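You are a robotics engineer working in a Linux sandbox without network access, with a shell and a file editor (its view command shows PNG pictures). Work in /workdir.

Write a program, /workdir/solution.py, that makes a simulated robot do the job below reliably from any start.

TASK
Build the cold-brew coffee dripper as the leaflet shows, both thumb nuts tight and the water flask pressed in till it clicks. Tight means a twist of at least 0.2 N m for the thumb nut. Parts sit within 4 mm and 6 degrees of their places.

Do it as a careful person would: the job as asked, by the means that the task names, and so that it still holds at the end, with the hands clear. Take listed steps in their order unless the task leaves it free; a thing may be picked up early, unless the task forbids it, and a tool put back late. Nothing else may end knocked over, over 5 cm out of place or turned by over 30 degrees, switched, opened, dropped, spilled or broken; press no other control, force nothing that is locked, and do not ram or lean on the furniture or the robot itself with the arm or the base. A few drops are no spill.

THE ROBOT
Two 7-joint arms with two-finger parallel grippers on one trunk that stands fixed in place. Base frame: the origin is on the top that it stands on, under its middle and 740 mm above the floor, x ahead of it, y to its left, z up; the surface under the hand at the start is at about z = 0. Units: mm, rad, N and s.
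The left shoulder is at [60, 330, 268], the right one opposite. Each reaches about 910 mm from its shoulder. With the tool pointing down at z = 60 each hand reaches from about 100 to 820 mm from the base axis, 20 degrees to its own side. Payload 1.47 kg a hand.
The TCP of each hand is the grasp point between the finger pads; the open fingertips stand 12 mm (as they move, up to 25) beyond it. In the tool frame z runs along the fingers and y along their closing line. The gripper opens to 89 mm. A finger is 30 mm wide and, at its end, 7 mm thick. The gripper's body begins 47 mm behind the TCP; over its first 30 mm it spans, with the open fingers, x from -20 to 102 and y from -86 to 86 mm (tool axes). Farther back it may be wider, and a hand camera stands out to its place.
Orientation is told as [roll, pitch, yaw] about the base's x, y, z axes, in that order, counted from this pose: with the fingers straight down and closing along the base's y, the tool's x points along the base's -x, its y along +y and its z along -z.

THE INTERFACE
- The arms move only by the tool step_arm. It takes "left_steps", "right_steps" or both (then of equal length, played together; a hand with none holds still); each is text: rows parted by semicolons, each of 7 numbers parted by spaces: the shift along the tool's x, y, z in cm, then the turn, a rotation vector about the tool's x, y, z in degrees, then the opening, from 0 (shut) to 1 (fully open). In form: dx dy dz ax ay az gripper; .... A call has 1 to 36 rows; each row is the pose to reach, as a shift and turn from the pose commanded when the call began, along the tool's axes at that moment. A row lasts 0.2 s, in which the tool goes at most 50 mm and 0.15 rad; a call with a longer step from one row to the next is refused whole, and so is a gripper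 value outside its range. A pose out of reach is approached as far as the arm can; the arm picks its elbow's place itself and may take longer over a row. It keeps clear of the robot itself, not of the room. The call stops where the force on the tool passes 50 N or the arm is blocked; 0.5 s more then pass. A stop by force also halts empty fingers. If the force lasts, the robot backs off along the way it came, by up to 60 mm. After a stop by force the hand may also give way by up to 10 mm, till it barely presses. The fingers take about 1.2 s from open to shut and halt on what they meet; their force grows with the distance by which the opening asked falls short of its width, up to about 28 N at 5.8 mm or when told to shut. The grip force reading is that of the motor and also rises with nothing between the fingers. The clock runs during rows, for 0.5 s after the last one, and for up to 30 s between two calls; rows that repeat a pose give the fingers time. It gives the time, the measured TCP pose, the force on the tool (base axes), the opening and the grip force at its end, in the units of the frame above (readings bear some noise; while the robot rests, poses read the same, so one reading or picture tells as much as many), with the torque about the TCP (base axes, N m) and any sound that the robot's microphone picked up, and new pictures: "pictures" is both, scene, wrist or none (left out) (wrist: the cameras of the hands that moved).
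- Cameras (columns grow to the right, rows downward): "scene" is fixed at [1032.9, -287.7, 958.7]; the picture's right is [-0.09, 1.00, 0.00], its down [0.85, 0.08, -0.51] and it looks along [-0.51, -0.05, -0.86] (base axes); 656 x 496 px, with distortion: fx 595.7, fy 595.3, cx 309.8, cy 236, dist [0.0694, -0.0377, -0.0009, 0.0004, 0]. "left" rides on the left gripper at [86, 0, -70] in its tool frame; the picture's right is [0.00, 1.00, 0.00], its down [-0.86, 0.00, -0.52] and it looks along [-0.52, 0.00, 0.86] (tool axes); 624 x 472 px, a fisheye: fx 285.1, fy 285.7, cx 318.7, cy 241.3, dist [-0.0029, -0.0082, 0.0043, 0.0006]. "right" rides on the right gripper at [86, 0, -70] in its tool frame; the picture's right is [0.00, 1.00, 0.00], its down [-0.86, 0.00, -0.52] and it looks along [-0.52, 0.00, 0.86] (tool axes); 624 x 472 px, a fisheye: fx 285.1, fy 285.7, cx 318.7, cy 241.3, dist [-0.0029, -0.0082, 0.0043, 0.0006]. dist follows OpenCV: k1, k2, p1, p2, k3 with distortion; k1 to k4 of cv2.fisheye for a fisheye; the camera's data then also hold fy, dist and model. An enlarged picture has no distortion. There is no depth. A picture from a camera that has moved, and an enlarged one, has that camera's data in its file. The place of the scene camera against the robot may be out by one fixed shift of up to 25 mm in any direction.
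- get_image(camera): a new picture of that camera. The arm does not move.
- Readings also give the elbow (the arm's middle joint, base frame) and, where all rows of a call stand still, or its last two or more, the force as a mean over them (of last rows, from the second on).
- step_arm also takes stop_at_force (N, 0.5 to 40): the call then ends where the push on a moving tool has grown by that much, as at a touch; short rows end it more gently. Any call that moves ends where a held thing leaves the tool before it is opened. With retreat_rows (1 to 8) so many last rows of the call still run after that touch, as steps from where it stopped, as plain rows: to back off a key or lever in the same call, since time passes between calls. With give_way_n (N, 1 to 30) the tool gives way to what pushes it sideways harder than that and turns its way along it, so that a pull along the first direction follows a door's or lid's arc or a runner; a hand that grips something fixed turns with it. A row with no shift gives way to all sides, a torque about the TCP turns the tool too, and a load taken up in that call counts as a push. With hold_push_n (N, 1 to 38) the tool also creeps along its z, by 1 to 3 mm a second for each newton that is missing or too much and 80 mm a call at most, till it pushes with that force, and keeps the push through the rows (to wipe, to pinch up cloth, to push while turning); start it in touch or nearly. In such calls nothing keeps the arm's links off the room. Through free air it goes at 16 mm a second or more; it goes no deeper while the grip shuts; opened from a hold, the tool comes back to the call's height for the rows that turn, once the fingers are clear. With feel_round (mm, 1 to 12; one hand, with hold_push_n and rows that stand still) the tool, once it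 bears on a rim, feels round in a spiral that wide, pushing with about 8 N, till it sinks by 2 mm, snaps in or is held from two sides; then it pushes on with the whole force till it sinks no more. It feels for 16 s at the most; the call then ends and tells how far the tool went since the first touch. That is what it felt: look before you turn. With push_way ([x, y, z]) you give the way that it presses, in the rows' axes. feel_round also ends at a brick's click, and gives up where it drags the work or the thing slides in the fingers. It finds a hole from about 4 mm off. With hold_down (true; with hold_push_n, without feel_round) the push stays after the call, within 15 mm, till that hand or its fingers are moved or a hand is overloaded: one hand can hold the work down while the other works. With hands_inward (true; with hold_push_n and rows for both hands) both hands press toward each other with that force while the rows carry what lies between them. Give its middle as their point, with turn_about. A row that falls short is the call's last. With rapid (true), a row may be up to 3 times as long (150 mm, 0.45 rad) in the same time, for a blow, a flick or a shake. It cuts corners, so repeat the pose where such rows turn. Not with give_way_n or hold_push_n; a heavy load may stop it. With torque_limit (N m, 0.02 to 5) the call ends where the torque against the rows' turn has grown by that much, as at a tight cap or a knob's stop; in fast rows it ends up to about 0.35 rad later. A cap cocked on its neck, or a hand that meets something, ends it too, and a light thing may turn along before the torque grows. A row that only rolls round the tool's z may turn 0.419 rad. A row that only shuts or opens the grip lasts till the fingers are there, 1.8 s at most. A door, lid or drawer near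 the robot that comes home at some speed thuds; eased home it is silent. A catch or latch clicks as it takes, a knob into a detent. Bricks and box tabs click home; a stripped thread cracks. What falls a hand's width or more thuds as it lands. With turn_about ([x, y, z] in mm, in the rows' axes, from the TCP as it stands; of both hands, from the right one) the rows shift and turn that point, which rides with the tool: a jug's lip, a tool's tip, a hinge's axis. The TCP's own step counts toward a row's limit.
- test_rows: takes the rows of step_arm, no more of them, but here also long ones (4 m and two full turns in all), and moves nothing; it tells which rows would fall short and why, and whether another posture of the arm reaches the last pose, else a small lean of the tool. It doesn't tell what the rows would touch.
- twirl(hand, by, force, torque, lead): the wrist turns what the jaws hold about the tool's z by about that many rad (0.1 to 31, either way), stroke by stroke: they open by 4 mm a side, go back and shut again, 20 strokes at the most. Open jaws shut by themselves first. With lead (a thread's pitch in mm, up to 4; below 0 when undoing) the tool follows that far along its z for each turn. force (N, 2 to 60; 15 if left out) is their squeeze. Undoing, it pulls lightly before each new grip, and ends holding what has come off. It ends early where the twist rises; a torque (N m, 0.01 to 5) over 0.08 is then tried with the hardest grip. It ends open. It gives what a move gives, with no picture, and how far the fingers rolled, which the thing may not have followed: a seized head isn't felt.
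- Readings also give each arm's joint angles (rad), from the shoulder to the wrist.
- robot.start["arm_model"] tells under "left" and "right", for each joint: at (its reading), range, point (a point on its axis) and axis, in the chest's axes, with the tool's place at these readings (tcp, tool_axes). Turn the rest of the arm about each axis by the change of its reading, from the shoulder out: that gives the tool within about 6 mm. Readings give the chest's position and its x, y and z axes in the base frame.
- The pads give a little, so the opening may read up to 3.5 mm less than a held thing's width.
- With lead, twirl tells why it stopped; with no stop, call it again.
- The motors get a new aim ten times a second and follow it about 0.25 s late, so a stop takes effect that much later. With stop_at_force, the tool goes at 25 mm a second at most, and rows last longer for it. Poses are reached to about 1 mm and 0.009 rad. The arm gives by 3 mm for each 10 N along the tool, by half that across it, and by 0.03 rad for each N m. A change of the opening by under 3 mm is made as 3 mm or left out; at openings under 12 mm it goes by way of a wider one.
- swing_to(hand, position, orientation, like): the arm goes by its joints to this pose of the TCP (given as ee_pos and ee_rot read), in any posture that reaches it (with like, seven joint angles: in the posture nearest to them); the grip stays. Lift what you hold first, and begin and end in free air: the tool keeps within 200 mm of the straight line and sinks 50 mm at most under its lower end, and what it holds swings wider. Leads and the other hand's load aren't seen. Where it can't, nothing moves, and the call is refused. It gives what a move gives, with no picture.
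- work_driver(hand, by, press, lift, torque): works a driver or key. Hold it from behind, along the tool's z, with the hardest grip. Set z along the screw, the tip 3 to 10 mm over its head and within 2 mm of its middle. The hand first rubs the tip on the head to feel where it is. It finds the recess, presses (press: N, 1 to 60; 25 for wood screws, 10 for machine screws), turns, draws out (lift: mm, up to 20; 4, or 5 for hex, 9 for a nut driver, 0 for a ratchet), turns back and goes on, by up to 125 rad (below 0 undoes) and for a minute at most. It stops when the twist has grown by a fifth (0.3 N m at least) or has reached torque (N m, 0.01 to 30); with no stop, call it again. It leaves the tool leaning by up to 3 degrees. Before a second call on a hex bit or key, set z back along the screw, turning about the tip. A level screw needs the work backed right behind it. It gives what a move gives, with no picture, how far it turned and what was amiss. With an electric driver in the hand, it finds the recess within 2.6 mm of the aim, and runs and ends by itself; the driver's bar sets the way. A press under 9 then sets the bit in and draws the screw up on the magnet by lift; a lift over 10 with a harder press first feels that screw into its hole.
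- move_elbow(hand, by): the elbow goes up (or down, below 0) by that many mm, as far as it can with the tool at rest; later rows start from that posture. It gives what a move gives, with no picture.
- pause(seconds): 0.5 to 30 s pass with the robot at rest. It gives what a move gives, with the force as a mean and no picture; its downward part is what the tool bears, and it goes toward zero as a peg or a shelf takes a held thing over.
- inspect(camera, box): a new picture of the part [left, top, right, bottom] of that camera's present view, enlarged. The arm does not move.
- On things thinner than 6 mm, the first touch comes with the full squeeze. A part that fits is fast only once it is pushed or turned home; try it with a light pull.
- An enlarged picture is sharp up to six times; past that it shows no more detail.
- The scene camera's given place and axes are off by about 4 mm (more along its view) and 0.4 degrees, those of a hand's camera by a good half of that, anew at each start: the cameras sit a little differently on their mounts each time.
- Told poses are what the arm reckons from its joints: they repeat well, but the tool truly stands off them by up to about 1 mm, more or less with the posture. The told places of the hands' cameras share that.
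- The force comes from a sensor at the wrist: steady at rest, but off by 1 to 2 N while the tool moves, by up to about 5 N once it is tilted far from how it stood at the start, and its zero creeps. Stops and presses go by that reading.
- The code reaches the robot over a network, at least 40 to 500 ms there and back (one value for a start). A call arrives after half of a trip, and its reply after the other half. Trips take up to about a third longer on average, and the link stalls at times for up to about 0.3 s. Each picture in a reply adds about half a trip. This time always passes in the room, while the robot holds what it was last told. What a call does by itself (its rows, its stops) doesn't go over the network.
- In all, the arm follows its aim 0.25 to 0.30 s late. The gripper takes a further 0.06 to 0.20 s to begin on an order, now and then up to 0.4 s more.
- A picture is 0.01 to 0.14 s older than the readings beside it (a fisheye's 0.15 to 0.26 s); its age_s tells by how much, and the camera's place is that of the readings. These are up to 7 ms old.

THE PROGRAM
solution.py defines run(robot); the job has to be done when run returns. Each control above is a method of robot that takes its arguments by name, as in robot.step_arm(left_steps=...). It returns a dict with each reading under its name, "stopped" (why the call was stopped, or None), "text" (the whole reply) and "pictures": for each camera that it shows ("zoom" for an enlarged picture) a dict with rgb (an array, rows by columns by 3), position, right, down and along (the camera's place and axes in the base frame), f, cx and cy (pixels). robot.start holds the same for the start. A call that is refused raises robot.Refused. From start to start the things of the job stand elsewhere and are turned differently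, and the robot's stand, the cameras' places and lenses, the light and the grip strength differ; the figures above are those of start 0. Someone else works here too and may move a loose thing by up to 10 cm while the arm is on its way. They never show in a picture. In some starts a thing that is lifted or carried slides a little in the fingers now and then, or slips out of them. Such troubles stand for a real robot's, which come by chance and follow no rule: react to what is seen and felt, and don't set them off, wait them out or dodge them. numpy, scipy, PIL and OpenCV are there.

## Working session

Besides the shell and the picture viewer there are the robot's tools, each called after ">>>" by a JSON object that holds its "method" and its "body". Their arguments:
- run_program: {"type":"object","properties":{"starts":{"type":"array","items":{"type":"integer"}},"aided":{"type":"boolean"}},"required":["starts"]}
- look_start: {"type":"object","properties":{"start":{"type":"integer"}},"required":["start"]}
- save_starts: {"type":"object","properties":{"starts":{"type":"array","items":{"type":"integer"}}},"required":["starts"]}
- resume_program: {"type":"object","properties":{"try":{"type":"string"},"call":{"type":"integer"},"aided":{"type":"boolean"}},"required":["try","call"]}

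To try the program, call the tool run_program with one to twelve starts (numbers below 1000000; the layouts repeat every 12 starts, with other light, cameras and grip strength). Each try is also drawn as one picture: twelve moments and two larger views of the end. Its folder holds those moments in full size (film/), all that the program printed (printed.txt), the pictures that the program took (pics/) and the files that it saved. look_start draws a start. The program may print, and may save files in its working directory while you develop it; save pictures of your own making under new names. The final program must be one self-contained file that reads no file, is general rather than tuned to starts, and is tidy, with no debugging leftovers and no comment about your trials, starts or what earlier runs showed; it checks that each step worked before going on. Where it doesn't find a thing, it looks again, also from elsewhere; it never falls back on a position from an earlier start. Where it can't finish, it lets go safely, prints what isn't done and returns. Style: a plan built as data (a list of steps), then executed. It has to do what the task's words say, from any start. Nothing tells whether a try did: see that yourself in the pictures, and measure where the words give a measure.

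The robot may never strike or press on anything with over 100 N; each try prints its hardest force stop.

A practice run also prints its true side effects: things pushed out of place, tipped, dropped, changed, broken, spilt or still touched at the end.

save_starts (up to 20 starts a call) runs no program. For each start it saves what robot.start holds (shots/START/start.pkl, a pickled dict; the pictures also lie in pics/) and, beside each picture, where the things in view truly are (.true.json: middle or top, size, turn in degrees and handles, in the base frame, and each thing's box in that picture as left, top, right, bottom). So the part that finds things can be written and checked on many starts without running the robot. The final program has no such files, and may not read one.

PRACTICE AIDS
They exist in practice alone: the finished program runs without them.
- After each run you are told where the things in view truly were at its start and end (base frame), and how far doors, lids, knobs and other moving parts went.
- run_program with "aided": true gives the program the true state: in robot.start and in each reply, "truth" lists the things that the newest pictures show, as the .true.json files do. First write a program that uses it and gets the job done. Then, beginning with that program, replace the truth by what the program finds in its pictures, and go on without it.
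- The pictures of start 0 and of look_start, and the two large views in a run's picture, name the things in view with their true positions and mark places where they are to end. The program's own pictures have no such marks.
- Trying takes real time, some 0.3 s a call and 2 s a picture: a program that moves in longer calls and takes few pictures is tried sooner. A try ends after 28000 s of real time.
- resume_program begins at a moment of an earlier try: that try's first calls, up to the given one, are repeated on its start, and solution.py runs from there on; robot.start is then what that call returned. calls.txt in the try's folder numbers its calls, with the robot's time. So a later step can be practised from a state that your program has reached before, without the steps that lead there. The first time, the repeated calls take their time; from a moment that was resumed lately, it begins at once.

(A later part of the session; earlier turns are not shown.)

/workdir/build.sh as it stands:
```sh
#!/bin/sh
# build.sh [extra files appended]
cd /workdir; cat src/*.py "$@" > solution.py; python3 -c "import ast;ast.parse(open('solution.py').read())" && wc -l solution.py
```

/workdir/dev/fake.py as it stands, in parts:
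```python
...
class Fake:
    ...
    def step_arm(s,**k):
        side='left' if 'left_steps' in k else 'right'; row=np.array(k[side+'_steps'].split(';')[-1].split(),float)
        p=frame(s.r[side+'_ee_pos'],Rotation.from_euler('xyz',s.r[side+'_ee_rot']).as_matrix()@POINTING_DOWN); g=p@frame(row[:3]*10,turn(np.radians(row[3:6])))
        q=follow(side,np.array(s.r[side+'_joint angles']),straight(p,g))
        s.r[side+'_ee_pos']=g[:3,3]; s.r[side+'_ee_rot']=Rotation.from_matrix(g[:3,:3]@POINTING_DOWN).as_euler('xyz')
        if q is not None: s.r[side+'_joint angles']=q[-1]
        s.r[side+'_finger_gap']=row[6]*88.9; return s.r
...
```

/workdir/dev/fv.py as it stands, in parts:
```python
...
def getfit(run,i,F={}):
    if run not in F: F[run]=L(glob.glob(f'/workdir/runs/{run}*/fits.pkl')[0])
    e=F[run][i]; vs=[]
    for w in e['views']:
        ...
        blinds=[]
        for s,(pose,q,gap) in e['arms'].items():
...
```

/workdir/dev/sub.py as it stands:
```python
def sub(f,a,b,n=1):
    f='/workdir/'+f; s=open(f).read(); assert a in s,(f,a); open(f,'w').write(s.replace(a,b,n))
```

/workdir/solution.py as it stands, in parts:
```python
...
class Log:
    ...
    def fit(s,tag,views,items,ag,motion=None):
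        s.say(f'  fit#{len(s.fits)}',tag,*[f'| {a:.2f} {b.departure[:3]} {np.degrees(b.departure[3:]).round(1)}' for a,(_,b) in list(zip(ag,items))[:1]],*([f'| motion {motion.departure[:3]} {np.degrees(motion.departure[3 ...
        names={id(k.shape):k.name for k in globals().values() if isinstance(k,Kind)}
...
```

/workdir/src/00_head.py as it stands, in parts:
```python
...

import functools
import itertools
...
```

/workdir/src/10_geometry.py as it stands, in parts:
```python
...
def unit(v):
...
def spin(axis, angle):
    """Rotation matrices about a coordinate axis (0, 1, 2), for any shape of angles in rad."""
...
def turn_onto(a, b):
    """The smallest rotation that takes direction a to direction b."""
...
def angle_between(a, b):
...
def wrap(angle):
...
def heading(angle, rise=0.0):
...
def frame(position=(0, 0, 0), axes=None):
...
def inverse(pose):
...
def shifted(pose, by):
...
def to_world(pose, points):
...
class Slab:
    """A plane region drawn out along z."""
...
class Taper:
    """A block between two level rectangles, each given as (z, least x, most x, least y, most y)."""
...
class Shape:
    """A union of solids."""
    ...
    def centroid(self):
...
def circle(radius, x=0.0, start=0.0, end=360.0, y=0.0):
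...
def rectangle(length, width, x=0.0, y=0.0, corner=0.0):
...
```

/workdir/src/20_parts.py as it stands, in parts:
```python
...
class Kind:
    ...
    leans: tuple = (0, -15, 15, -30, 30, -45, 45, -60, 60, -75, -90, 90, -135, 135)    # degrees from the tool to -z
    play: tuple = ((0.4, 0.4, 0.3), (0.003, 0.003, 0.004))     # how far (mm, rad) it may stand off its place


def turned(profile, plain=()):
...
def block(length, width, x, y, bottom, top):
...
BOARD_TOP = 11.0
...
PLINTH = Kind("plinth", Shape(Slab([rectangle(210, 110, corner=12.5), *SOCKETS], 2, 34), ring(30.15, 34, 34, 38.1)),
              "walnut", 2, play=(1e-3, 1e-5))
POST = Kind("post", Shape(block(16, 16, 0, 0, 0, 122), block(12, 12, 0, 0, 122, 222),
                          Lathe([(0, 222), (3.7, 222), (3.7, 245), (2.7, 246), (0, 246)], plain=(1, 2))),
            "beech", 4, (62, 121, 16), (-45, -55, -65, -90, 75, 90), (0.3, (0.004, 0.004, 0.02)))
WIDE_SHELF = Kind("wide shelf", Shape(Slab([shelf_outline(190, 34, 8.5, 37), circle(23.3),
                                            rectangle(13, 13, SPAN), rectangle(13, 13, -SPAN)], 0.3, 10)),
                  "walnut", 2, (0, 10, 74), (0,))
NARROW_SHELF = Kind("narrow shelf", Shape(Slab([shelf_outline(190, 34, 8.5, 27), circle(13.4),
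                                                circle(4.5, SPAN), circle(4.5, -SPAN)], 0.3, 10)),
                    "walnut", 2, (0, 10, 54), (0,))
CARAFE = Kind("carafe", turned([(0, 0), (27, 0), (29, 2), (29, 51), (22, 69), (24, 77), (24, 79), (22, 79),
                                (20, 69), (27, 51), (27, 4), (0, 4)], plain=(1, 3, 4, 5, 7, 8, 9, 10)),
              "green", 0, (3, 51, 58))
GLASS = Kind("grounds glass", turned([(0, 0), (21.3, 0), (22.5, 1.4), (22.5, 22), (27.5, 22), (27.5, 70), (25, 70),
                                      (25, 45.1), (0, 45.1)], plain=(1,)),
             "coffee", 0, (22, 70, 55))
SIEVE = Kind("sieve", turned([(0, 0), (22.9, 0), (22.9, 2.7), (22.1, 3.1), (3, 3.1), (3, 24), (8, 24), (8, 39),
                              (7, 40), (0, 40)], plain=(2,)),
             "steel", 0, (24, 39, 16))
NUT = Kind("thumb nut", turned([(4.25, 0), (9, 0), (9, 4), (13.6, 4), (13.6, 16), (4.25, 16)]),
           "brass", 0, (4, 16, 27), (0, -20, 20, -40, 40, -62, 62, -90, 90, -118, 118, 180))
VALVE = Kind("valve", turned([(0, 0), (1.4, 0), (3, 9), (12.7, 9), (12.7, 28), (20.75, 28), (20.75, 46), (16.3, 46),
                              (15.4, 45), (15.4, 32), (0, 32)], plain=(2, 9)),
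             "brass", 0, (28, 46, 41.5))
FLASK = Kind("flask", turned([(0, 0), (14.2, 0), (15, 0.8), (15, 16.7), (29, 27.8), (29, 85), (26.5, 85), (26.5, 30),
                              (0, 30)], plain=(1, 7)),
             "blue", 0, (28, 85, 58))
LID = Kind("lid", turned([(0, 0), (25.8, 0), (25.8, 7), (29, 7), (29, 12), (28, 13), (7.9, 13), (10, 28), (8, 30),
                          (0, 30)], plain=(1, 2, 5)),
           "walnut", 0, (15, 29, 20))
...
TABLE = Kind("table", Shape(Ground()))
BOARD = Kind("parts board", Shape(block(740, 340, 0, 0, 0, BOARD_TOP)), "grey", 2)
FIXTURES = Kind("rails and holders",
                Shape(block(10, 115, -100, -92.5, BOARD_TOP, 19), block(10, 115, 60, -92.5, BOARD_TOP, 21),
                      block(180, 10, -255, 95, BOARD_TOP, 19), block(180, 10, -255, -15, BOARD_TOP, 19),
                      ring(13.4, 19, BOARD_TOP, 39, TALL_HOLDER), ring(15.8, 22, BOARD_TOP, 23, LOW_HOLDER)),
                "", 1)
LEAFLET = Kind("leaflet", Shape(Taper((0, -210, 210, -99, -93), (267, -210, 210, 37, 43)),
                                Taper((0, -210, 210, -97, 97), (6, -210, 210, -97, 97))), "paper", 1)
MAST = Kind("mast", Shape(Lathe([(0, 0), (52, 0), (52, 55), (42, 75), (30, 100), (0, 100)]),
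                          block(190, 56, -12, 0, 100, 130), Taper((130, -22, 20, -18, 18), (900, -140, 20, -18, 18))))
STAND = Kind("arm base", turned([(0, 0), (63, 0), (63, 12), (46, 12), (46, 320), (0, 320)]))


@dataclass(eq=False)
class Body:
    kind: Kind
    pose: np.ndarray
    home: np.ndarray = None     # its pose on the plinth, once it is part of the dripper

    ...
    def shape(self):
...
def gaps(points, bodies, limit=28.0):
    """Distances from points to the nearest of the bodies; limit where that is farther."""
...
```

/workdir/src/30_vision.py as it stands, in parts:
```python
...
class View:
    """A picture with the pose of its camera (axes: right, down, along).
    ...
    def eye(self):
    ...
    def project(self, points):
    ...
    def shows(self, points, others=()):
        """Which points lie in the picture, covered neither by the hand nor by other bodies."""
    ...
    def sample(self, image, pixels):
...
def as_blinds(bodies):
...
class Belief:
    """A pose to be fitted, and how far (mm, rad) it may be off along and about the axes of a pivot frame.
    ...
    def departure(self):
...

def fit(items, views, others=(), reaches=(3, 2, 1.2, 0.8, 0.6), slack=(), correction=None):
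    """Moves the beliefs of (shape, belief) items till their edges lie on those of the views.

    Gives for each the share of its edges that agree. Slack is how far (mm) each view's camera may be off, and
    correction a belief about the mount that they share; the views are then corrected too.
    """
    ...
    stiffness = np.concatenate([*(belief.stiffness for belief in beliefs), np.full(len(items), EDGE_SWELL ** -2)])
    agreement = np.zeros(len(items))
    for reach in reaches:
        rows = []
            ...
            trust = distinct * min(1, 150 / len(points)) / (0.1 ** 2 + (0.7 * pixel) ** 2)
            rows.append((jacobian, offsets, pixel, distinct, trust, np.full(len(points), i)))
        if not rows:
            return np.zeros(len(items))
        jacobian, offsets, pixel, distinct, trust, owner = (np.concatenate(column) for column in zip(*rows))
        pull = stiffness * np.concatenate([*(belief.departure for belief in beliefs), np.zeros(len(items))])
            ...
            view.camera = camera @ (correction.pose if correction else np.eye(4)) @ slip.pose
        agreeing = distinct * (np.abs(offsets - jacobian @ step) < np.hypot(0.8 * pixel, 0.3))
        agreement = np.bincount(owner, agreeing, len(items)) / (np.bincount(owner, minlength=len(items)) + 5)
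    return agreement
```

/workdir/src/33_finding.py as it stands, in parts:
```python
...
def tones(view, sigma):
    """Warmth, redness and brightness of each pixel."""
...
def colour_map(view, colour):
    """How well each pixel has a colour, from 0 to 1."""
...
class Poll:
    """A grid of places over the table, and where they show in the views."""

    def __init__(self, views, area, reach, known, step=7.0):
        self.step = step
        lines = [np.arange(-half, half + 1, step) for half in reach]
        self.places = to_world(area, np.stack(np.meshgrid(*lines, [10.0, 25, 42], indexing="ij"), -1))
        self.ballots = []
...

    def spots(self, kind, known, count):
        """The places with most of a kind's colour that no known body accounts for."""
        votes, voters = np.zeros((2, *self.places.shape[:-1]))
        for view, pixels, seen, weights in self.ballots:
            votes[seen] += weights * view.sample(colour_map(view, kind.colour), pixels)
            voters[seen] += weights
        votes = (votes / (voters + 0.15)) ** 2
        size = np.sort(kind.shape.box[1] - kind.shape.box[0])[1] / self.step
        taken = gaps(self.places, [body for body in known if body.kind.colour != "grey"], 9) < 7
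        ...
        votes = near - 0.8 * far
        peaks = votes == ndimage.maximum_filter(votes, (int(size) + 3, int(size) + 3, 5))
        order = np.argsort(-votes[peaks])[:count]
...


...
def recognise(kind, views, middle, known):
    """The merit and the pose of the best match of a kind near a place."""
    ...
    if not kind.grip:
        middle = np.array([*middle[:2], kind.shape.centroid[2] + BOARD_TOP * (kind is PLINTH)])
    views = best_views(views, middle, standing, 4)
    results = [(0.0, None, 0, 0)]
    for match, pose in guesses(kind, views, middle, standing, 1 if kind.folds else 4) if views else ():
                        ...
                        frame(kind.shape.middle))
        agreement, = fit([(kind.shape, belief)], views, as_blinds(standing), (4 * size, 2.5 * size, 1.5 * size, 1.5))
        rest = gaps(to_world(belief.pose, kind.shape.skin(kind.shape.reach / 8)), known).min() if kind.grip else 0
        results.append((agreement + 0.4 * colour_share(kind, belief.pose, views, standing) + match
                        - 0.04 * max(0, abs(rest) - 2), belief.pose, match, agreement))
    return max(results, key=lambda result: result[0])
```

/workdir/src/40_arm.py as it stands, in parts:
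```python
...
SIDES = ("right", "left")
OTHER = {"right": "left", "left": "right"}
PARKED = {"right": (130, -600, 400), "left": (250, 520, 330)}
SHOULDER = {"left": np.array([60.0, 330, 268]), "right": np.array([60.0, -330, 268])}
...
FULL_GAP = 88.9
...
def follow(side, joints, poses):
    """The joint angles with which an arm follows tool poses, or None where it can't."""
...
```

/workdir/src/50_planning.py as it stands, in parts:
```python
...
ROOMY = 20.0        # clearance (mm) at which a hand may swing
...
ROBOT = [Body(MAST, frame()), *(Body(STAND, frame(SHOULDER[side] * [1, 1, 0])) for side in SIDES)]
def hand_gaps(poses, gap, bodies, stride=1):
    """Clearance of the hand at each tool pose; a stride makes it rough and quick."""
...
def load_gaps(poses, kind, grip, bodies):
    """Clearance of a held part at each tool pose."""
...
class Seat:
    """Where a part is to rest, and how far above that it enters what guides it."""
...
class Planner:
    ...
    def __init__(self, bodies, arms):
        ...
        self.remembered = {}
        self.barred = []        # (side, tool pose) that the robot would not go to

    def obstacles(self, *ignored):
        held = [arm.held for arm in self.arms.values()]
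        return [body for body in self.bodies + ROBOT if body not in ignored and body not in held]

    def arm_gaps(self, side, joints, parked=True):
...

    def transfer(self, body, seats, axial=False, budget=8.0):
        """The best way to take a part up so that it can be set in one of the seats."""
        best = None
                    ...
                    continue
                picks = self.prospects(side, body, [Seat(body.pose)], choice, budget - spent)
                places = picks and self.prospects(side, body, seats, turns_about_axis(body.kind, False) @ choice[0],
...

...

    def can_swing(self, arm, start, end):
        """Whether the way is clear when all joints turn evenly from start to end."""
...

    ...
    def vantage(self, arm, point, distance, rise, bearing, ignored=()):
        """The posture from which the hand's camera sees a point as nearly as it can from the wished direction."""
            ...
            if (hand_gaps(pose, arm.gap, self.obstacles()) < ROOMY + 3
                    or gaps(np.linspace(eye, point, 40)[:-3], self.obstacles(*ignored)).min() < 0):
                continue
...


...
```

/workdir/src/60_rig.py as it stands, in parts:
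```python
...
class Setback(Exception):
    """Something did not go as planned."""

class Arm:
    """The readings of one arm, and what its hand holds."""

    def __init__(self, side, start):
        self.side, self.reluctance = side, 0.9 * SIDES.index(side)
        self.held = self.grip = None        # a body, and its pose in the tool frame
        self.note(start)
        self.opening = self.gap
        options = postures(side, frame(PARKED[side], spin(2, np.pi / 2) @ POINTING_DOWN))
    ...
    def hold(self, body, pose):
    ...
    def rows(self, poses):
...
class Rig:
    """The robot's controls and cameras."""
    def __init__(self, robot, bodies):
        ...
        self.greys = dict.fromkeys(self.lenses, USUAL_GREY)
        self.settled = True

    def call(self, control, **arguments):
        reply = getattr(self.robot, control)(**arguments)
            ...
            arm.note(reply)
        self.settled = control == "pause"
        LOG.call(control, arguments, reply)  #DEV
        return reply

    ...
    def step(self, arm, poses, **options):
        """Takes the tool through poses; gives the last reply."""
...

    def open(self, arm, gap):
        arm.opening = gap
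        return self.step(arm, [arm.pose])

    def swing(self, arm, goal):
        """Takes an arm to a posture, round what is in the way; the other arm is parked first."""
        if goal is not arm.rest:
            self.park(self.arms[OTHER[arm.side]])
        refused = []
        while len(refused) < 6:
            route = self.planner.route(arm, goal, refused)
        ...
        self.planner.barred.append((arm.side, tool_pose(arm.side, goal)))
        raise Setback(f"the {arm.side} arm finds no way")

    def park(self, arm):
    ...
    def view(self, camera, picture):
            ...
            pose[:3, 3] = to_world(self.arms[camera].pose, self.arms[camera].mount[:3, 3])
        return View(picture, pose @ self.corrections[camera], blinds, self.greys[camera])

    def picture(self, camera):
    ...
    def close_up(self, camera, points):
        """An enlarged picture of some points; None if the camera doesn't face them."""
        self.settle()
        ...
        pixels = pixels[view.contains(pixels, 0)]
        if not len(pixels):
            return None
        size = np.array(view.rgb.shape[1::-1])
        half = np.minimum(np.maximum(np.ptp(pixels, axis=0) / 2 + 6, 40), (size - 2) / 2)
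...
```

```bash
cd /workdir/dev && python3 - <<'E'
from sub import sub
# ---- parts
sub('src/20_parts.py','''    play: tuple = ((0.4, 0.4, 0.3), (0.003, 0.003, 0.004))     # how far (mm, rad) it may stand off its place
''','''    play: tuple = ((0.4, 0.4, 0.3), (0.003, 0.003, 0.004))     # how far (mm, rad) it may stand off its place
    stands: bool = True     # whether it stays upright on a flat top
''')
sub('src/20_parts.py','(0.3, (0.004, 0.004, 0.02)))','(0.3, (0.006, 0.006, 0.02)), False)')
sub('src/20_parts.py','''"brass", 0, (28, 46, 41.5))''','''"brass", 0, (28, 46, 41.5), stands=False)''')
sub('src/20_parts.py','''STAND = Kind("arm base", turned([(0, 0), (63, 0), (63, 12), (46, 12), (46, 320), (0, 320)]))
''','''STAND = Kind("arm base", turned([(0, 0), (63, 0), (63, 12), (46, 12), (46, 320), (0, 320)]))

FENCE = Kind("room that the cameras don't search", Shape(*(Taper((0, -900, 1200, *ys), (900, -900, 1200, *ys))
                                                           for ys in ((-1500, -790), (790, 1500)))))
HAZE = Kind("room that unseen things may take",
            Shape(Slab([rectangle(2400, 2400), circle(250, 60, y=330), circle(250, 60, y=-330)], 0, 290)))
CROWD = Kind("room that unseen parts may take", Shape(block(1000, 620, 0, 0, 0, 90)))
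''')
# ---- vision: pooled agreement, best_fit
sub('src/30_vision.py','''    Gives for each the share of its edges that agree. Slack is how far (mm) each view's camera may be off, and
    correction a belief about the mount that they share; the views are then corrected too.''','''    Gives the share of their edges that agree. Slack is how far (mm) each view's camera may be off, and
    correction a belief about the mount that they share; the views are then corrected too.''')
sub('src/30_vision.py','''    agreement = np.zeros(len(items))
    for reach in reaches:''','''    for reach in reaches:''')
sub('src/30_vision.py','''            rows.append((jacobian, offsets, pixel, distinct, trust, np.full(len(points), i)))
        if not rows:
            return np.zeros(len(items))
        jacobian, offsets, pixel, distinct, trust, owner = (''','''            rows.append((jacobian, offsets, pixel, distinct, trust))
        if not rows:
            return 0.0
        jacobian, offsets, pixel, distinct, trust = (''')
sub('src/30_vision.py','''        agreeing = distinct * (np.abs(offsets - jacobian @ step) < np.hypot(0.8 * pixel, 0.3))
        agreement = np.bincount(owner, agreeing, len(items)) / (np.bincount(owner, minlength=len(items)) + 5)
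    return agreement
''','''    return np.sum(distinct * (np.abs(offsets - jacobian @ step) < np.hypot(0.8 * pixel, 0.3))) / (len(pixel) + 10)


def best_fit(items_with, views, others, plays):
    """Fits items with more and more play (mm) till they agree well; gives the best agreement, and their poses."""
    best = None
    for play in plays:
        items = items_with(play)
        wide = [reach for reach in (2.5 * play, 1.8 * play, 1.2 * play, 0.7 * play) if reach > 3]
        agreement = fit(items, views, others, (*wide, 3, 2, 1.2, 0.8, 0.5))
        if not best or agreement > best[0] + 0.04:
            best = agreement, [belief.pose for _, belief in items]
            LOG.keep(items, play)  #DEV
        if agreement > 0.8:
            break
    LOG.fit(views, best[0])  #DEV
    return best
''')
sub('src/30_vision.py','reaches=(3, 2, 1.2, 0.8, 0.6), slack','reaches, slack')
sub('src/30_vision.py','def fit(items, views, others=(), reaches','def fit(items, views, others, reaches')
# ---- finding
sub('src/33_finding.py','''    def __init__(self, views, area, reach, known, step=7.0):
        self.step = step
        lines = [np.arange(-half, half + 1, step) for half in reach]
        self.places = to_world(area, np.stack(np.meshgrid(*lines, [10.0, 25, 42], indexing="ij"), -1))''','''    def __init__(self, views, area, reach, known, step=7.0, heights=(10, 25, 42, 60)):
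        self.step, self.heights = step, heights
        lines = [np.arange(-half, half + 1, step) for half in reach]
        self.places = to_world(area, np.stack(np.meshgrid(*lines, heights, indexing="ij"), -1))''')
sub('src/33_finding.py','''    def spots(self, kind, known, count):
        """The places with most of a kind's colour that no known body accounts for."""
        votes, voters = np.zeros((2, *self.places.shape[:-1]))
        for view, pixels, seen, weights in self.ballots:
            votes[seen] += weights * view.sample(colour_map(view, kind.colour), pixels)
            voters[seen] += weights
        votes = (votes / (voters + 0.15)) ** 2
''','''    def votes(self, colour):
        """The weight of the views that show a colour at each place, and of all that show the place."""
        votes, voters = np.zeros((2, *self.places.shape[:-1]))
        for view, pixels, seen, weights in self.ballots:
            votes[seen] += weights * view.sample(colour_map(view, colour), pixels)
            voters[seen] += weights
        return votes, voters

    def sheet(self, kind, corner, along, across):
        """The merit and the pose of the best match of a thing's big face, which is given by a corner and two sides."""
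        votes, voters = self.votes(kind.colour)
        votes = (2 * votes - 0.8 * voters) / (voters + 0.05)
        u, v = np.meshgrid(*(np.arange(-45, length + 45, 7) / length for length in map(np.linalg.norm, (along, across))))
        points = corner + u.reshape(-1, 1) * along + v.reshape(-1, 1) * across
        inside = (np.maximum(np.abs(u - 0.5), np.abs(v - 0.5)) < 0.5).ravel()
        weights = np.where(inside, 1 / inside.sum(), -0.6 / (~inside).sum()) * (points[:, 2] > 0)
        levels = np.argmin(np.abs(points[:, 2:] - self.heights), 1)
        half, best = int((kind.shape.reach + 70) / self.step), (-np.inf, None)
        for axes in spin(2, np.radians(np.arange(0, 360 / kind.folds, 3))):
            cells = np.round(points @ axes[:2].T / self.step).astype(int) + half
            stencil = np.zeros((2 * half + 1, 2 * half + 1, len(self.heights)))
            np.add.at(stencil, (*cells.T, levels), weights)
            merits = sum(cv2.filter2D(votes[..., k], -1, stencil[..., k], borderType=cv2.BORDER_CONSTANT)
                         for k in set(levels))
            if merits.max() > best[0]:
                best = merits.max(), frame(self.places[..., 0, :].reshape(-1, 3)[np.argmax(merits)] * [1, 1, 0], axes)
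        return best

    def spots(self, kind, known, count):
        """The places with most of a kind's colour that no known body accounts for."""
        votes, voters = self.votes(kind.colour)
        votes = (votes / (voters + 0.15)) ** 2
''')
sub('src/33_finding.py','(int(size) + 3, int(size) + 3, 5))','(int(size) + 3, int(size) + 3, 7))')
sub('src/33_finding.py','''    results = [(0.0, None, 0, 0)]''','''    results = [(0.0, None)]''')
sub('src/33_finding.py','agreement, = fit(','agreement = fit(')
sub('src/33_finding.py','''belief.pose, match, agreement))''','''belief.pose))''')
sub('src/33_finding.py','kind.shape.centroid[2] + BOARD_TOP * (kind is PLINTH)])','kind.shape.centroid[2] + BOARD_TOP])')
# ---- planning
sub('src/40_arm.py','"left": (250, 520, 330)','"left": (250, 520, 400)')
sub('src/50_planning.py','''        self.barred = []        # (side, tool pose) that the robot would not go to

    def obstacles(self, *ignored):
        held = [arm.held for arm in self.arms.values()]
        return [body for body in self.bodies + ROBOT if body not in ignored and body not in held]
''','''        self.barred = []                        # (side, tool pose) that is not to be tried again
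        self.shunned = [Body(FENCE, frame())]   # room in which something may stand

    def things(self, *ignored):
        held = [arm.held for arm in self.arms.values()]
        return [body for body in self.bodies + ROBOT if body not in ignored and body not in held]

    def obstacles(self, *ignored):
        return self.things(*ignored) + self.shunned

    @contextlib.contextmanager
    def shunning(self, kind, pose):
        self.shunned.append(Body(kind, pose))
        try:
            yield
        finally:
            self.shunned.pop()
''')
sub('src/00_head.py','import functools','import contextlib\nimport functools')
sub('src/50_planning.py','gaps(np.linspace(eye, point, 40)[:-3], self.obstacles(*ignored))','gaps(np.linspace(eye, point, 40)[:-3], self.things(*ignored))')
sub('src/50_planning.py','''    def transfer(self, body, seats, axial=False, budget=8.0):
        """The best way to take a part up so that it can be set in one of the seats."""''','''    def transfer(self, body, seats, axial=False, entry=0.0, budget=8.0):
        """The best way to take a part up, out of a guide as deep as entry, so that it can be set in one of the seats."""''')
sub('src/50_planning.py','[Seat(body.pose)], choice','[Seat(body.pose, entry)], choice')
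sub('src/50_planning.py','''    def can_swing(self, arm, start, end):''','''    def retreat(self, arm):
        """The tool poses along the roomiest straight way on which a hand gets room to swing."""
        others, back, ways = self.obstacles(), -arm.pose[:3, 2], []
        for direction in (Z, unit(Z + back), back):
            poses = np.array([shifted(arm.pose, direction * way) for way in np.arange(0, 201, 10)])
            room = hand_gaps(poses, arm.gap, others)
            if arm.held:
                room = np.minimum(room, load_gaps(poses, arm.held.kind, arm.grip, others))
            room = np.minimum(room, ROOMY)
            while len(poses) > 1 and follow(arm.side, arm.joints, poses) is None:
                poses, room = poses[:-2], room[:-2]
            count = np.argmax(room) + 1
            ways.append((10 * room.max() + 5 * np.minimum(room[:count], 0).sum() + np.sum(room[:count] - ROOMY) / 20,
                         poses[1:count]))
        return max(ways, key=lambda way: way[0])[1]

    def can_swing(self, arm, start, end):''')
# ---- rig
sub('src/60_rig.py','''        self.settled = True

    def call''','''        self.settled, self.sounds = True, ""

    def call''')
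sub('src/60_rig.py','''        self.settled = control == "pause"
''','''        self.settled = control == "pause"
        self.sounds += " ".join(line for line in reply["text"].splitlines() if line.startswith("heard"))
''')
sub('src/60_rig.py','''    def open(self, arm, gap):
        arm.opening = gap
        return self.step(arm, [arm.pose])
''','''    def open(self, arm, gap):
        arm.opening = gap
        self.step(arm, [arm.pose])

    def withdraw(self, arm):
        """Takes a hand straight out from among things."""
        poses = self.planner.retreat(arm)
        if len(poses):
            self.step(arm, poses, stop_at_force=20)
''')
sub('src/60_rig.py','''        self.held = self.grip = None        # a body, and its pose in the tool frame
''','''        self.held = self.grip = None        # a body, and its pose in the tool frame
        self.calibrated = False
''')
E
cat > ../src/70_scout.py <<'E'
# ---------------------------------------------------------------- looking

SURE = 0.45     # share of a part's edges that agree where it truly is
LIKELY = 0.8    # merit of a match that is worth a closer look
PLAYS = (1.2, 3, 7)


def with_axis_across(grip, kind):
    """A grip as flat pads leave it: the part's axis midway between them, a flat side on each."""
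    middle = Z * np.mean(kind.grip[:2])
    axes = turn_onto(grip[:3, 2], unit(grip[:3, 2] * [1, 0, 1])) @ grip[:3, :3]
    if kind.folds == 4:
        axes = axes @ spin(2, -wrap(4 * np.arctan2(axes[1, 0], axes[1, 1])) / 4)
    return frame(to_world(grip, middle) * [1, 0, 1] - axes @ middle, axes)


def grip_belief(arm, play):
    """Where a held part may be, if it can have slid by play (mm)."""
    kind, closing = arm.held.kind, unit(arm.grip[1, :3] * [1, 1, 0])
    pivot = frame(Z * np.mean(kind.grip[:2]), np.array([np.cross(closing, Z), closing, Z]).T)
    return Belief(arm.held.pose, (play, 0.5, play), (0.012, play / 30, play / 30 if kind.folds == 2 else 0.012), pivot)


def loose_belief(body, play):
    return Belief(body.pose, play, play / 30, frame(body.shape.middle))


def flat_belief(pose, play):
    return Belief(pose, (play, play, 1), (0.003, 0.003, play / 150))


def around(body, margin):
    """Points that enclose a body with a margin."""
    skin = body.shape.skin(body.shape.reach / 8)
    return to_world(body.pose, skin + margin * unit(skin - body.shape.middle))


class Scout:
    """Keeps track of things that are near where they are thought to be."""

    def __init__(self, rig):
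        self.rig, self.planner, self.bodies = rig, rig.planner, rig.planner.bodies

    def one(self, kind):
        return next(body for body in self.bodies if body.kind is kind)

    def dripper(self):
        return [body for body in self.bodies if body.home is not None]

    def blinds(self, *ignored):
        return as_blinds([body for body in self.bodies if body not in ignored and body.kind not in (TABLE, BOARD)])

    def aim(self, arm, point, distance, rise, bearing, ignored=()):
        """Aims an empty hand's camera at a point, from a direction in degrees; tells whether it could."""
        if arm.gap < FULL_GAP - 10:
            self.rig.withdraw(arm)
            self.rig.open(arm, FULL_GAP)
        joints = self.planner.vantage(arm, point, distance, np.radians(rise), np.radians(bearing), ignored)
        if joints is None:
            return False
        try:
            self.rig.swing(arm, joints)
        except NoWay:
            return False
        return True

    def calibrate(self, arm, play):
        """Finds how a hand's camera truly sits, from views of the plinth, which may be off by play (mm)."""
        plinth, views = self.one(PLINTH), []
        for rise, bearing in ((80, 180), (55, 225), (55, 135), (55, 45), (55, -45)):
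            if self.aim(arm, plinth.middle, 290, rise, bearing, self.dripper()):
                views.append(self.rig.close_up(arm.side, around(plinth, play)))
        belief, correction = flat_belief(plinth.pose, play), Belief(np.eye(4), 3, 0.007)
        agreement = fit([(plinth.shape, belief)], views, self.blinds(plinth), (2 * play, 7, 5, 3, 2, 1.2, 0.8, 0.6),
                        [0.3] * len(views), correction)
        LOG.keep([(plinth.shape, belief)], play); LOG.fit(views, agreement); LOG.say("cal", correction.departure, belief.pose[:3, 3])  #DEV
        if agreement < SURE:
            raise Setback("the plinth isn't where it seemed")
        self.rig.corrections[arm.side] = self.rig.corrections[arm.side] @ correction.pose
        self.move_dripper(belief.pose)
        arm.calibrated = True

    def move_dripper(self, pose):
        for part in self.dripper():
            part.pose = pose @ part.home

    def track(self, view, body, plays=PLAYS):
        """Measures a part that isn't held; tells whether it was seen."""
        agreement, (pose,) = best_fit(lambda play: [(body.shape, loose_belief(body, play))], [view],
                                      self.blinds(body), plays)
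        if agreement > SURE:
            body.pose = pose
        return agreement > SURE

    def track_held(self, view, arm):
        """Measures how a part lies in the hand; tells whether it was seen."""
        body = arm.held
        agreement, (pose,) = best_fit(lambda play: [(body.shape, grip_belief(arm, play))], [view],
                                      self.blinds(body), PLAYS)
        if agreement > SURE:
            arm.hold(body, pose)
        return agreement > SURE

    def track_dripper(self, views, near):
        """Measures the dripper near a point: it may sway as a whole, and each part in its play."""
        parts = self.dripper()

        def items(play):
            motion = Belief(np.eye(4), play, play / 250, frame(near))
            return [(part.shape, Belief(part.pose, *part.kind.play, rides_on=motion)) for part in parts]

        agreement, poses = best_fit(items, views, self.blinds(*parts), PLAYS)
        if agreement > SURE:
            for part, pose in zip(parts, poses):
                part.pose = pose
        return agreement > SURE

    def gauge(self, arm, gate):
        """Measures a held part, and the dripper near the gate that it is to enter, in one picture."""
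        view = self.rig.close_up(arm.side, np.vstack([around(arm.held, 10), gate + 35 * np.vstack([X, Y, Z, -X, -Y, -Z])]))
        return self.track_held(view, arm), self.track_dripper([view], gate)


class Searcher(Scout):
    """Finds things whose place isn't known."""

    def lookout(self, point, distance, rise, bearing, ignored=()):
        """Aims the camera of whichever empty hand can at a point; gives that arm, or None."""
        for arm in self.rig.arms.values():
            if not arm.held and self.planner.vantage(arm, point, distance, np.radians(rise), np.radians(bearing),
                                                     ignored) is not None:
                self.prepare(arm)
                if self.aim(arm, point, distance, rise, bearing, ignored):
                    return arm
        return None

    def prepare(self, arm):
        if not arm.calibrated:
            self.calibrate(arm, 2)
            self.tune(arm.side, [self.rig.picture(arm.side)])

    def tune(self, camera, views):
        """Takes the tone of the board as a camera's grey."""
        points = to_world(self.one(BOARD).pose, list(itertools.product(range(-360, 361, 15), range(-160, 161, 15), [BOARD_TOP])))
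        self.rig.greys[camera] = np.median(np.vstack([view.sample(tones(view, 0.8), view.project(points[view.shows(points)]))
                                                      for view in views]), 0)
        for view in views:
            view.grey = self.rig.greys[camera]

    def overview(self):
        """Finds the board, the leaflet and the plinth from high above."""
        for arm in self.rig.arms.values():
            self.rig.withdraw(arm)
        self.rig.park(self.rig.arms["left"])
        self.rig.park(self.rig.arms["right"])
        views = [self.rig.picture("scene")]
        for arm, bearings in itertools.product(self.rig.arms.values(), ((-45, 5, 55), (80, 30, -20))):
            fresh = [self.rig.picture(arm.side) for bearing in bearings
                     if self.aim(arm, SHOULDER[arm.side] * [1, 1, 0] + 420 * heading(np.radians(bearing)),
                                 520, 75, bearing + 180)]
            views += fresh
            LOG.views("over", views)  #DEV
            poll = Poll(views, frame((400, 0, 0)), (600, 950), [], 12, np.arange(BOARD_TOP, 300, 36))
            finds = {kind: poll.sheet(kind, *face) for kind, face in SHEETS.items()}
            LOG.say("sheets", *[(kind.name, round(merit, 2), pose[:3, 3], round(np.degrees(np.arctan2(pose[1, 0], pose[0, 0])))) for kind, (merit, pose) in finds.items()])  #DEV
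            self.bodies[1:] = [Body(kind, pose) for kind, (merit, pose) in finds.items() if merit > 0.4]
            if len(self.bodies) == 3 and fresh:
                self.tune(arm.side, fresh)
                poll = Poll(fresh, self.one(BOARD).pose, (480, 280), [], heights=(25, 45))
                merit, pose = max([(0, None), *(recognise(PLINTH, fresh, spot, self.bodies)
                                                for spot in poll.spots(PLINTH, self.bodies, 3))], key=lambda find: find[0])
                LOG.say("plinth", merit, pose)  #DEV
                if merit > LIKELY:
                    self.bodies.append(Body(PLINTH, pose, np.eye(4)))
                    return
        raise Setback("the board, the plinth and the leaflet weren't all found")

    def tour(self, stations):
        """Wide views of (point, rise, bearing) stations."""
        arms = (self.lookout(point, 320, rise, bearing, self.bodies) for point, rise, bearing in stations)
        return [self.rig.picture(arm.side) for arm in arms if arm]

    def rounds(self):
        """Stations from which the whole board shows, and others that show it and the table round it differently."""
        board = self.one(BOARD).pose
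        yaw = np.degrees(np.arctan2(board[1, 0], board[0, 0]))
        return [[(to_world(board, (u, v, 20)), rise, yaw + bearing) for v, rise, bearing in sides for u in spots[::way]]
                for spots, way, sides in (((-280, -90, 100, 290), 1, ((-70, 80, 90), (70, 55, -90), (0, 55, 90))),
                                          ((-330, -110, 110, 330), 1, ((-170, 60, 0), (170, 60, 180), (0, 45, 45))))]

    def settle_board(self, views):
        """Puts the board and the leaflet right, and adds the board's fixtures."""
        for body in (self.one(BOARD), self.one(LEAFLET)):
            belief = flat_belief(body.pose, 15)
            agreement = fit([(body.shape, belief)], views, self.blinds(body), (30, 20, 12, 8, 5, 3))
            LOG.say(body.kind.name, agreement, belief.pose[:3, 3], np.degrees(np.arctan2(belief.pose[1, 0], belief.pose[0, 0])))  #DEV
            body.pose = belief.pose
        pose = self.one(BOARD).pose
        pose = self.one(BOARD).pose = frame(pose[:3, 3] * [1, 1, 0], spin(2, np.arctan2(pose[1, 0], pose[0, 0])))
        self.bodies.append(Body(FIXTURES, max(
            (pose, pose @ frame(axes=spin(2, np.pi))),
            key=lambda pose: fit([(FIXTURES.shape, flat_belief(pose, 1))], views, self.blinds(), (3, 2, 1.5)))))

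    def examine(self, body):
        """Looks closely at a loose part from unlike sides; tells whether it is there, and puts its pose right."""
        middle, views = body.middle, []
        facing = np.degrees(np.arctan2(*(SHOULDER["right"] - middle)[1::-1]))
        for rise, bearing in ((50, 55), (50, -55), (50, 180), (85, 0)):
            arm = self.lookout(middle, 170 + body.shape.reach, rise, facing + bearing, [body])
            if arm:
                views.append(self.rig.close_up(arm.side, around(body, 18)))
                if angle_between(views[0].eye - middle, views[-1].eye - middle) > 0.6:
                    break
        poses = [body.pose, recognise(body.kind, views, middle, [b for b in self.bodies if b is not body])[1]]
        finds = [best_fit(lambda play: [(body.shape, loose_belief(Body(body.kind, pose), play))], views,
                          self.blinds(body), (3,)) for pose in poses if pose is not None]
        agreement, (pose,) = max(finds, key=lambda find: find[0])
        if agreement > SURE:
            body.pose = pose
        return agreement > SURE

    def confirm(self, kind, poses):
        """Adds a part at the first of the poses where a close look shows one; tells whether it did."""
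        for pose in poses:
            self.bodies.append(Body(kind, pose))
            if self.examine(self.bodies[-1]):
                return True
            self.bodies.pop()
        return False

    def gather(self, kinds, views):
        """Adds the parts of these kinds that show in the views; gives the kinds that don't."""
        LOG.views("tour", views)  #DEV
        poll = Poll(views, self.one(BOARD).pose, (560, 380), [self.one(LEAFLET)])
        missing = []
        for kind in kinds:
            finds = []
            for spot in poll.spots(kind, self.bodies, 5):
                finds.append(recognise(kind, views, spot, self.bodies))
                if finds[-1][0] > 1.35:
                    break
            finds.sort(key=lambda find: -find[0])
            LOG.say("gather", kind.name, *[(round(m, 2), Body(kind, p).middle.round()) for m, p in finds if p is not None])  #DEV
            if not self.confirm(kind, [pose for merit, pose in finds[:3] if merit > LIKELY]):
                missing.append(kind)
        return missing

    def search(self, kinds, rounds):
        """Tours round after round till parts of all these kinds are found."""
        views = []
        for stations in rounds:
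            if kinds:
                views += self.tour(stations)
                if not any(body.kind is FIXTURES for body in self.bodies):
                    self.settle_board(views)
                kinds = self.gather(kinds, views)
        if kinds:
            raise Setback("can't find the " + ", the ".join(kind.name for kind in kinds))

    def survey(self, kinds):
        """Finds all that stands on the table."""
        self.bodies[:] = [Body(TABLE, frame())]
        with self.planner.shunning(HAZE, frame()):
            self.overview()
        with self.planner.shunning(CROWD, self.one(BOARD).pose):
            self.calibrate(self.rig.arms["right"], 6)
            self.search(kinds, self.rounds())

    def seek(self, body):
        """Finds a part again that may have moved; it is left out of the bodies while it is lost."""
        with self.planner.shunning(CROWD, self.one(BOARD).pose):
            for arm in self.rig.arms.values():
                self.rig.withdraw(arm)
            if body in self.bodies:
                if self.examine(body):
                    return
                self.bodies.remove(body)
            near = body.middle * [1, 1, 0] + 20 * Z
            self.search([body.kind], [[(near, 55, bearing) for bearing in (0, 90, 180, 270)], *self.rounds()])


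E
python3 - <<'E'
from sub import sub
sub('src/20_parts.py','''MAST = Kind(''','''SHEETS = {BOARD: ((-370, -170, BOARD_TOP), (740, 0, 0), (0, 340, 0)),     # a corner and the sides of the big face
          LEAFLET: ((-210, -99, 0), (420, 0, 0), (0, 136, 267))}
MAST = Kind(''')
sub('src/60_rig.py','''class Arm:''','''class NoWay(Setback):
    """An arm can't get to where it should."""


class Arm:''')
sub('src/60_rig.py','raise Setback(f"the {arm.side} arm finds no way")','raise NoWay(f"the {arm.side} arm finds no way")')
sub('src/60_rig.py','''        """An enlarged picture of some points; None if the camera doesn't face them."""''','''        """A picture that is enlarged to show some points."""''')
sub('src/60_rig.py','''        if not len(pixels):
            return None
''','''        if not len(pixels):
            return self.picture(camera)
''')
E
cat > log.py <<'E'
import pickle,time as _time,traceback,sys
np.set_printoptions(precision=2,suppress=True,linewidth=200)
class Log:
    def __init__(s): s.fits=[]; s.lines=[]; s.n=0; s.t=0; s.vs={}; s.rig=None
    def call(s,control,args,reply):
        s.n+=1; s.t=reply['time']
        side=args.get('hand') or ('left' if 'left_steps' in args else 'right')
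        if control!='pause': s.lines.append(f"   [{s.n}] t{s.t:.0f} {control} {side[0]} { {k:(v if k[-5:]!='steps' else v.count(';')+1) for k,v in args.items() if k not in ('hand','like','position','orientation','push_way')} } -> {reply[side+'_ee_pos']} F{reply[side+'_contact_force']} g{reply[side+'_finger_gap']} {(reply['stopped'] or '').split('; the commanded')[0]} {[l for l in reply['text'].splitlines() if not l.startswith(('left','right','time','chest','stopped'))] or ''}")
    def pic(s): s.n+=1
    def say(s,*a):
        s.lines.append(' '.join(('%.2f'%x if isinstance(x,(float,np.floating)) else str(x)) for x in a).replace('np.float64','').replace('array','').replace('\n',' '))
    def keep(s,items,play): s.items,s.play=items,play
    def pack(s,v):
        if not hasattr(v,'packed'): v.packed=cv2.imencode('.jpg',v.rgb,[1,96])[1]
        return dict(png=v.packed,f=v.focal,c=v.centre,model=v.model,dist=v.dist,camera=v.camera,grey=v.grey,arms=getattr(v,'arms',None),cam=getattr(v,'cam',None))
    def views(s,tag,views):
        if s.rig: s.vs.setdefault(tag,[]).append(dict(views=[s.pack(v) for v in views],bodies=[(b.kind.name,b.pose) for b in s.rig.planner.bodies]))
    def fit(s,views,ag):
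        if not s.rig: return
        f=sys._getframe(1); tag=f.f_back.f_code.co_name if f.f_code.co_name=='best_fit' else f.f_code.co_name
        names={id(k.shape):k.name for k in globals().values() if isinstance(k,Kind)}
        b=s.items[0][1]; b=b.rides_on or b
        s.say(f'  fit#{len(s.fits)}',tag,names.get(id(s.items[0][0])),f'| {ag:.2f} p{s.play} {b.departure[:3].round(1)} {np.degrees(b.departure[3:]).round(1)}')
        s.fits.append(dict(tag=tag,views=[s.pack(v) for v in views],
            items=[(names.get(id(sh)),b.pose,b.prior@inverse(b.pivot),b.stiffness,b.pivot) for sh,b in s.items],ag=[ag],arms={k:(a.pose,a.joints,a.gap) for k,a in s.rig.arms.items()},bodies=[(b.kind.name,b.pose) for b in s.rig.planner.bodies]))
    def save(s):
        open('log.txt','w').write('\n'.join(s.lines)); pickle.dump(s.fits,open('fits.pkl','wb')); pickle.dump(s.vs,open('views.pkl','wb'))
LOG=Log()
E
cat > only_survey.py <<'E'
def run(robot):
    rig=Rig(robot,[]); LOG.rig=rig; s=Searcher(rig)
    try: s.survey([WIDE_SHELF,NARROW_SHELF,POST,POST,FLASK,LID,GLASS,CARAFE,VALVE,NUT,NUT,SIEVE])
    except Exception as e:
        LOG.say(traceback.format_exc()); print('FAIL',repr(e))
    for b in s.bodies: LOG.say('BODY',b.kind.name,b.middle.round(1),np.degrees(b.tilt))
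    LOG.save()
E
python3 - <<'E'
from sub import sub
sub('src/60_rig.py','''        return View(picture, pose @ self.corrections[camera], blinds, self.greys[camera])''','''        v = View(picture, pose @ self.corrections[camera], blinds, self.greys[camera]); v.cam = camera; v.arms = {s: (a.pose, a.joints, a.gap) for s, a in self.arms.items()}; LOG.n += picture is not self.lenses[camera]; return v  #DEV
        return View(picture, pose @ self.corrections[camera], blinds, self.greys[camera])''')
E
cd ..; ./build.sh dev/log.py dev/only_survey.py; cat dev/fake.py dev/t9.py
```

```text
2047 solution.py
"""kinematic stand-in for the robot, to shake out code"""
from v import *
import json,time
class Fake:
    class Refused(Exception): pass
    def __init__(s,n):
        s.start=L(f'/workdir/shots/{n}/start.pkl'); s.start['truth']=json.load(open(f'/workdir/shots/{n}/pics/000_scene.true.json'))['things']
        s.r=dict(s.start); s.n=0
    def swing_to(s,hand,position,orientation,like):
        s.r[hand+'_ee_pos']=position; s.r[hand+'_ee_rot']=orientation; s.r[hand+'_joint angles']=like; s.n+=1; s.r['time']+=1; return s.r
    def pause(s,seconds): return s.r
    def get_image(s,camera): return s.r
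    def inspect(s,camera,box): return {'pictures':{'zoom':s.r['pictures'][camera]}}
    def step_arm(s,**k):
        side='left' if 'left_steps' in k else 'right'; row=np.array(k[side+'_steps'].split(';')[-1].split(),float)
        p=frame(s.r[side+'_ee_pos'],Rotation.from_euler('xyz',s.r[side+'_ee_rot']).as_matrix()@POINTING_DOWN); g=p@frame(row[:3]*10,turn(np.radians(row[3:6])))
        q=follow(side,np.array(s.r[side+'_joint angles']),straight(p,g))
        s.r[side+'_ee_pos']=g[:3,3]; s.r[side+'_ee_rot']=Rotation.from_matrix(g[:3,:3]@POINTING_DOWN).as_euler('xyz')
        if q is not None: s.r[side+'_joint angles']=q[-1]
        s.r[side+'_finger_gap']=row[6]*88.9; return s.r
    def twirl(s,**k): return s.r
from fake import *
import os; os.chdir('/tmp')
g={}; exec(open('/workdir/solution.py').read().replace('agreement < SURE','False').replace('> SURE','> -1').replace('if abs(arm.gap + 1.5','if 0 and abs(arm.gap + 1.5').replace('        for belief, part in zip(beliefs, step[:-len','        step*=0\n        for belief, part in zip(beliefs, step[:-len'),g)
g['run'](Fake(int(sys.argv[1]))); print(open('log.txt').read()[-1500:])
```

```bash
cd /workdir/dev && python3 - <<'E'
from sub import sub
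sub('src/70_scout.py','''        for arm in self.rig.arms.values():
            self.rig.withdraw(arm)
        self.rig.park(self.rig.arms["left"])
        self.rig.park(self.rig.arms["right"])
        views = [self.rig.picture("scene")]
        for arm, bearings in itertools.product(self.rig.arms.values(), ((-45, 5, 55), (80, 30, -20))):
            fresh = [self.rig.picture(arm.side) for bearing in bearings
                     if self.aim(arm, SHOULDER[arm.side] * [1, 1, 0] + 420 * heading(np.radians(bearing)),
                                 520, 75, bearing + 180)]
            views += fresh
''','''        for control in (self.rig.withdraw, self.rig.park):
            for side in SIDES[::-1]:
                control(self.rig.arms[side])
        arm, scene, fresh = self.rig.arms["right"], self.rig.picture("scene"), []
        for reach, bearings in ((420, (-45, 5, 55)), (620, (65, 25, -15))):
            fresh += [self.rig.picture(arm.side) for bearing in bearings
                      if self.aim(arm, SHOULDER[arm.side] * [1, 1, 0] + reach * heading(np.radians(bearing)),
                                  520, 75, bearing + 180)]
            views = [scene, *fresh]
''')
E
cd ..; ./build.sh dev/log.py dev/only_survey.py
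```

```text
2046 solution.py
```

>>> {"method": "run_program", "body": {"starts": [0,9], "aided": true}}

```text
start 0: the program ran to its end; ended at 393 s after 207 calls; force stops 0; side effects: none; picture: runs/015_start0/film.png
truly, at the start (base frame, mm): stepped post middle [438.0, -184.0, 27.0], turned 51.0 degrees; stepped post middle [484.0, -138.0, 27.0], turned 51.0 degrees; small carafe middle [196.0, -309.0, 44.0], turned 161.0 degrees; wide shelf middle [509.0, -396.0, 24.0], turned -135.0 degrees; grounds glass middle [225.0, -95.0, 46.0], turned 175.0 degrees; drip sieve middle [378.0, 0.0, 31.0], turned -56.0 degrees; narrow shelf middle [587.0, -474.0, 24.0], turned -135.0 degrees; drip valve middle [170.0, -218.0, 34.0], turned -98.0 degrees; flask lid middle [77.0, -112.0, 26.0], turned 15.0 degrees; thumb nut middle [709.0, -375.0, 19.0], turned -100.0 degrees; thumb nut middle [697.0, -249.0, 8.0], turned 62.0 degrees; water flask middle [200.0, 70.0, 40.0], turned -165.0 degrees; dripper leaflet middle [377.0, -683.0, 133.0], turned 137.0 degrees; dripper plinth middle [354.0, -269.0, 30.0], turned 135.0 degrees; dripper parts board middle [396.0, -226.0, 20.0], turned 135.0 degrees
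truly, at the end (base frame, mm): stepped post middle [438.0, -184.0, 27.0], turned 51.0 degrees; stepped post middle [484.0, -138.0, 27.0], turned 51.0 degrees; small carafe middle [196.0, -309.0, 44.0], turned 161.0 degrees; wide shelf middle [509.0, -396.0, 24.0], turned -135.0 degrees; grounds glass middle [225.0, -95.0, 46.0], turned 175.0 degrees; drip sieve middle [378.0, 0.0, 31.0], turned -56.0 degrees; narrow shelf middle [587.0, -474.0, 24.0], turned -135.0 degrees; drip valve middle [170.0, -218.0, 34.0], turned -98.0 degrees; flask lid middle [77.0, -112.0, 26.0], turned 15.0 degrees; thumb nut middle [709.0, -375.0, 19.0], turned -100.0 degrees; thumb nut middle [697.0, -249.0, 8.0], turned 62.0 degrees; water flask middle [200.0, 70.0, 40.0], turned -165.0 degrees; dripper plinth middle [354.0, -269.0, 30.0], turned 135.0 degrees; dripper parts board middle [396.0, -226.0, 20.0], turned 135.0 degrees
FAIL Setback("can't find the grounds glass")

start 9: the program ran to its end; ended at 507 s after 230 calls; force stops 0; side effects: none; picture: runs/015_start9/film.png
truly, at the start (base frame, mm): stepped post middle [438.0, -184.0, 27.0], turned 55.0 degrees; stepped post middle [484.0, -138.0, 27.0], turned 55.0 degrees; small carafe middle [137.0, -255.0, 42.0], turned -99.0 degrees; wide shelf middle [509.0, -396.0, 24.0], turned -135.0 degrees; grounds glass middle [157.0, 156.0, 28.0], turned 46.0 degrees; drip sieve middle [340.0, 29.0, 31.0], turned 12.0 degrees; narrow shelf middle [587.0, -474.0, 24.0], turned -135.0 degrees; drip valve middle [255.0, 9.0, 34.0], turned -139.0 degrees; flask lid middle [78.0, -183.0, 20.0], turned -169.0 degrees; thumb nut middle [774.0, -427.0, 8.0], turned 11.0 degrees; thumb nut middle [607.0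, -149.0, 8.0], turned 83.0 degrees; water flask middle [306.0, -76.0, 40.0], turned -53.0 degrees; dripper parts board middle [396.0, -226.0, 20.0], turned 135.0 degrees; dripper plinth middle [354.0, -269.0, 30.0], turned 135.0 degrees
truly, at the end (base frame, mm): stepped post middle [438.0, -184.0, 27.0], turned 55.0 degrees; stepped post middle [484.0, -138.0, 27.0], turned 55.0 degrees; small carafe middle [137.0, -255.0, 42.0], turned -99.0 degrees; wide shelf middle [509.0, -396.0, 24.0], turned -135.0 degrees; grounds glass middle [157.0, 156.0, 28.0], turned 46.0 degrees; drip sieve middle [340.0, 29.0, 31.0], turned 12.0 degrees; narrow shelf middle [587.0, -474.0, 24.0], turned -135.0 degrees; drip valve middle [255.0, 9.0, 34.0], turned -139.0 degrees; flask lid middle [78.0, -183.0, 20.0], turned -169.0 degrees; thumb nut middle [774.0, -427.0, 8.0], turned 11.0 degrees; thumb nut middle [607.0, -149.0, 8.0], turned 83.0 degrees; water flask middle [306.0, -76.0, 40.0], turned -53.0 degrees; dripper plinth middle [354.0, -269.0, 30.0], turned 135.0 degrees; dripper parts board middle [396.0, -226.0, 20.0], turned 135.0 degrees; dripper leaflet middle [348.0, -666.0, 133.0], turned 140.0 degrees
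```

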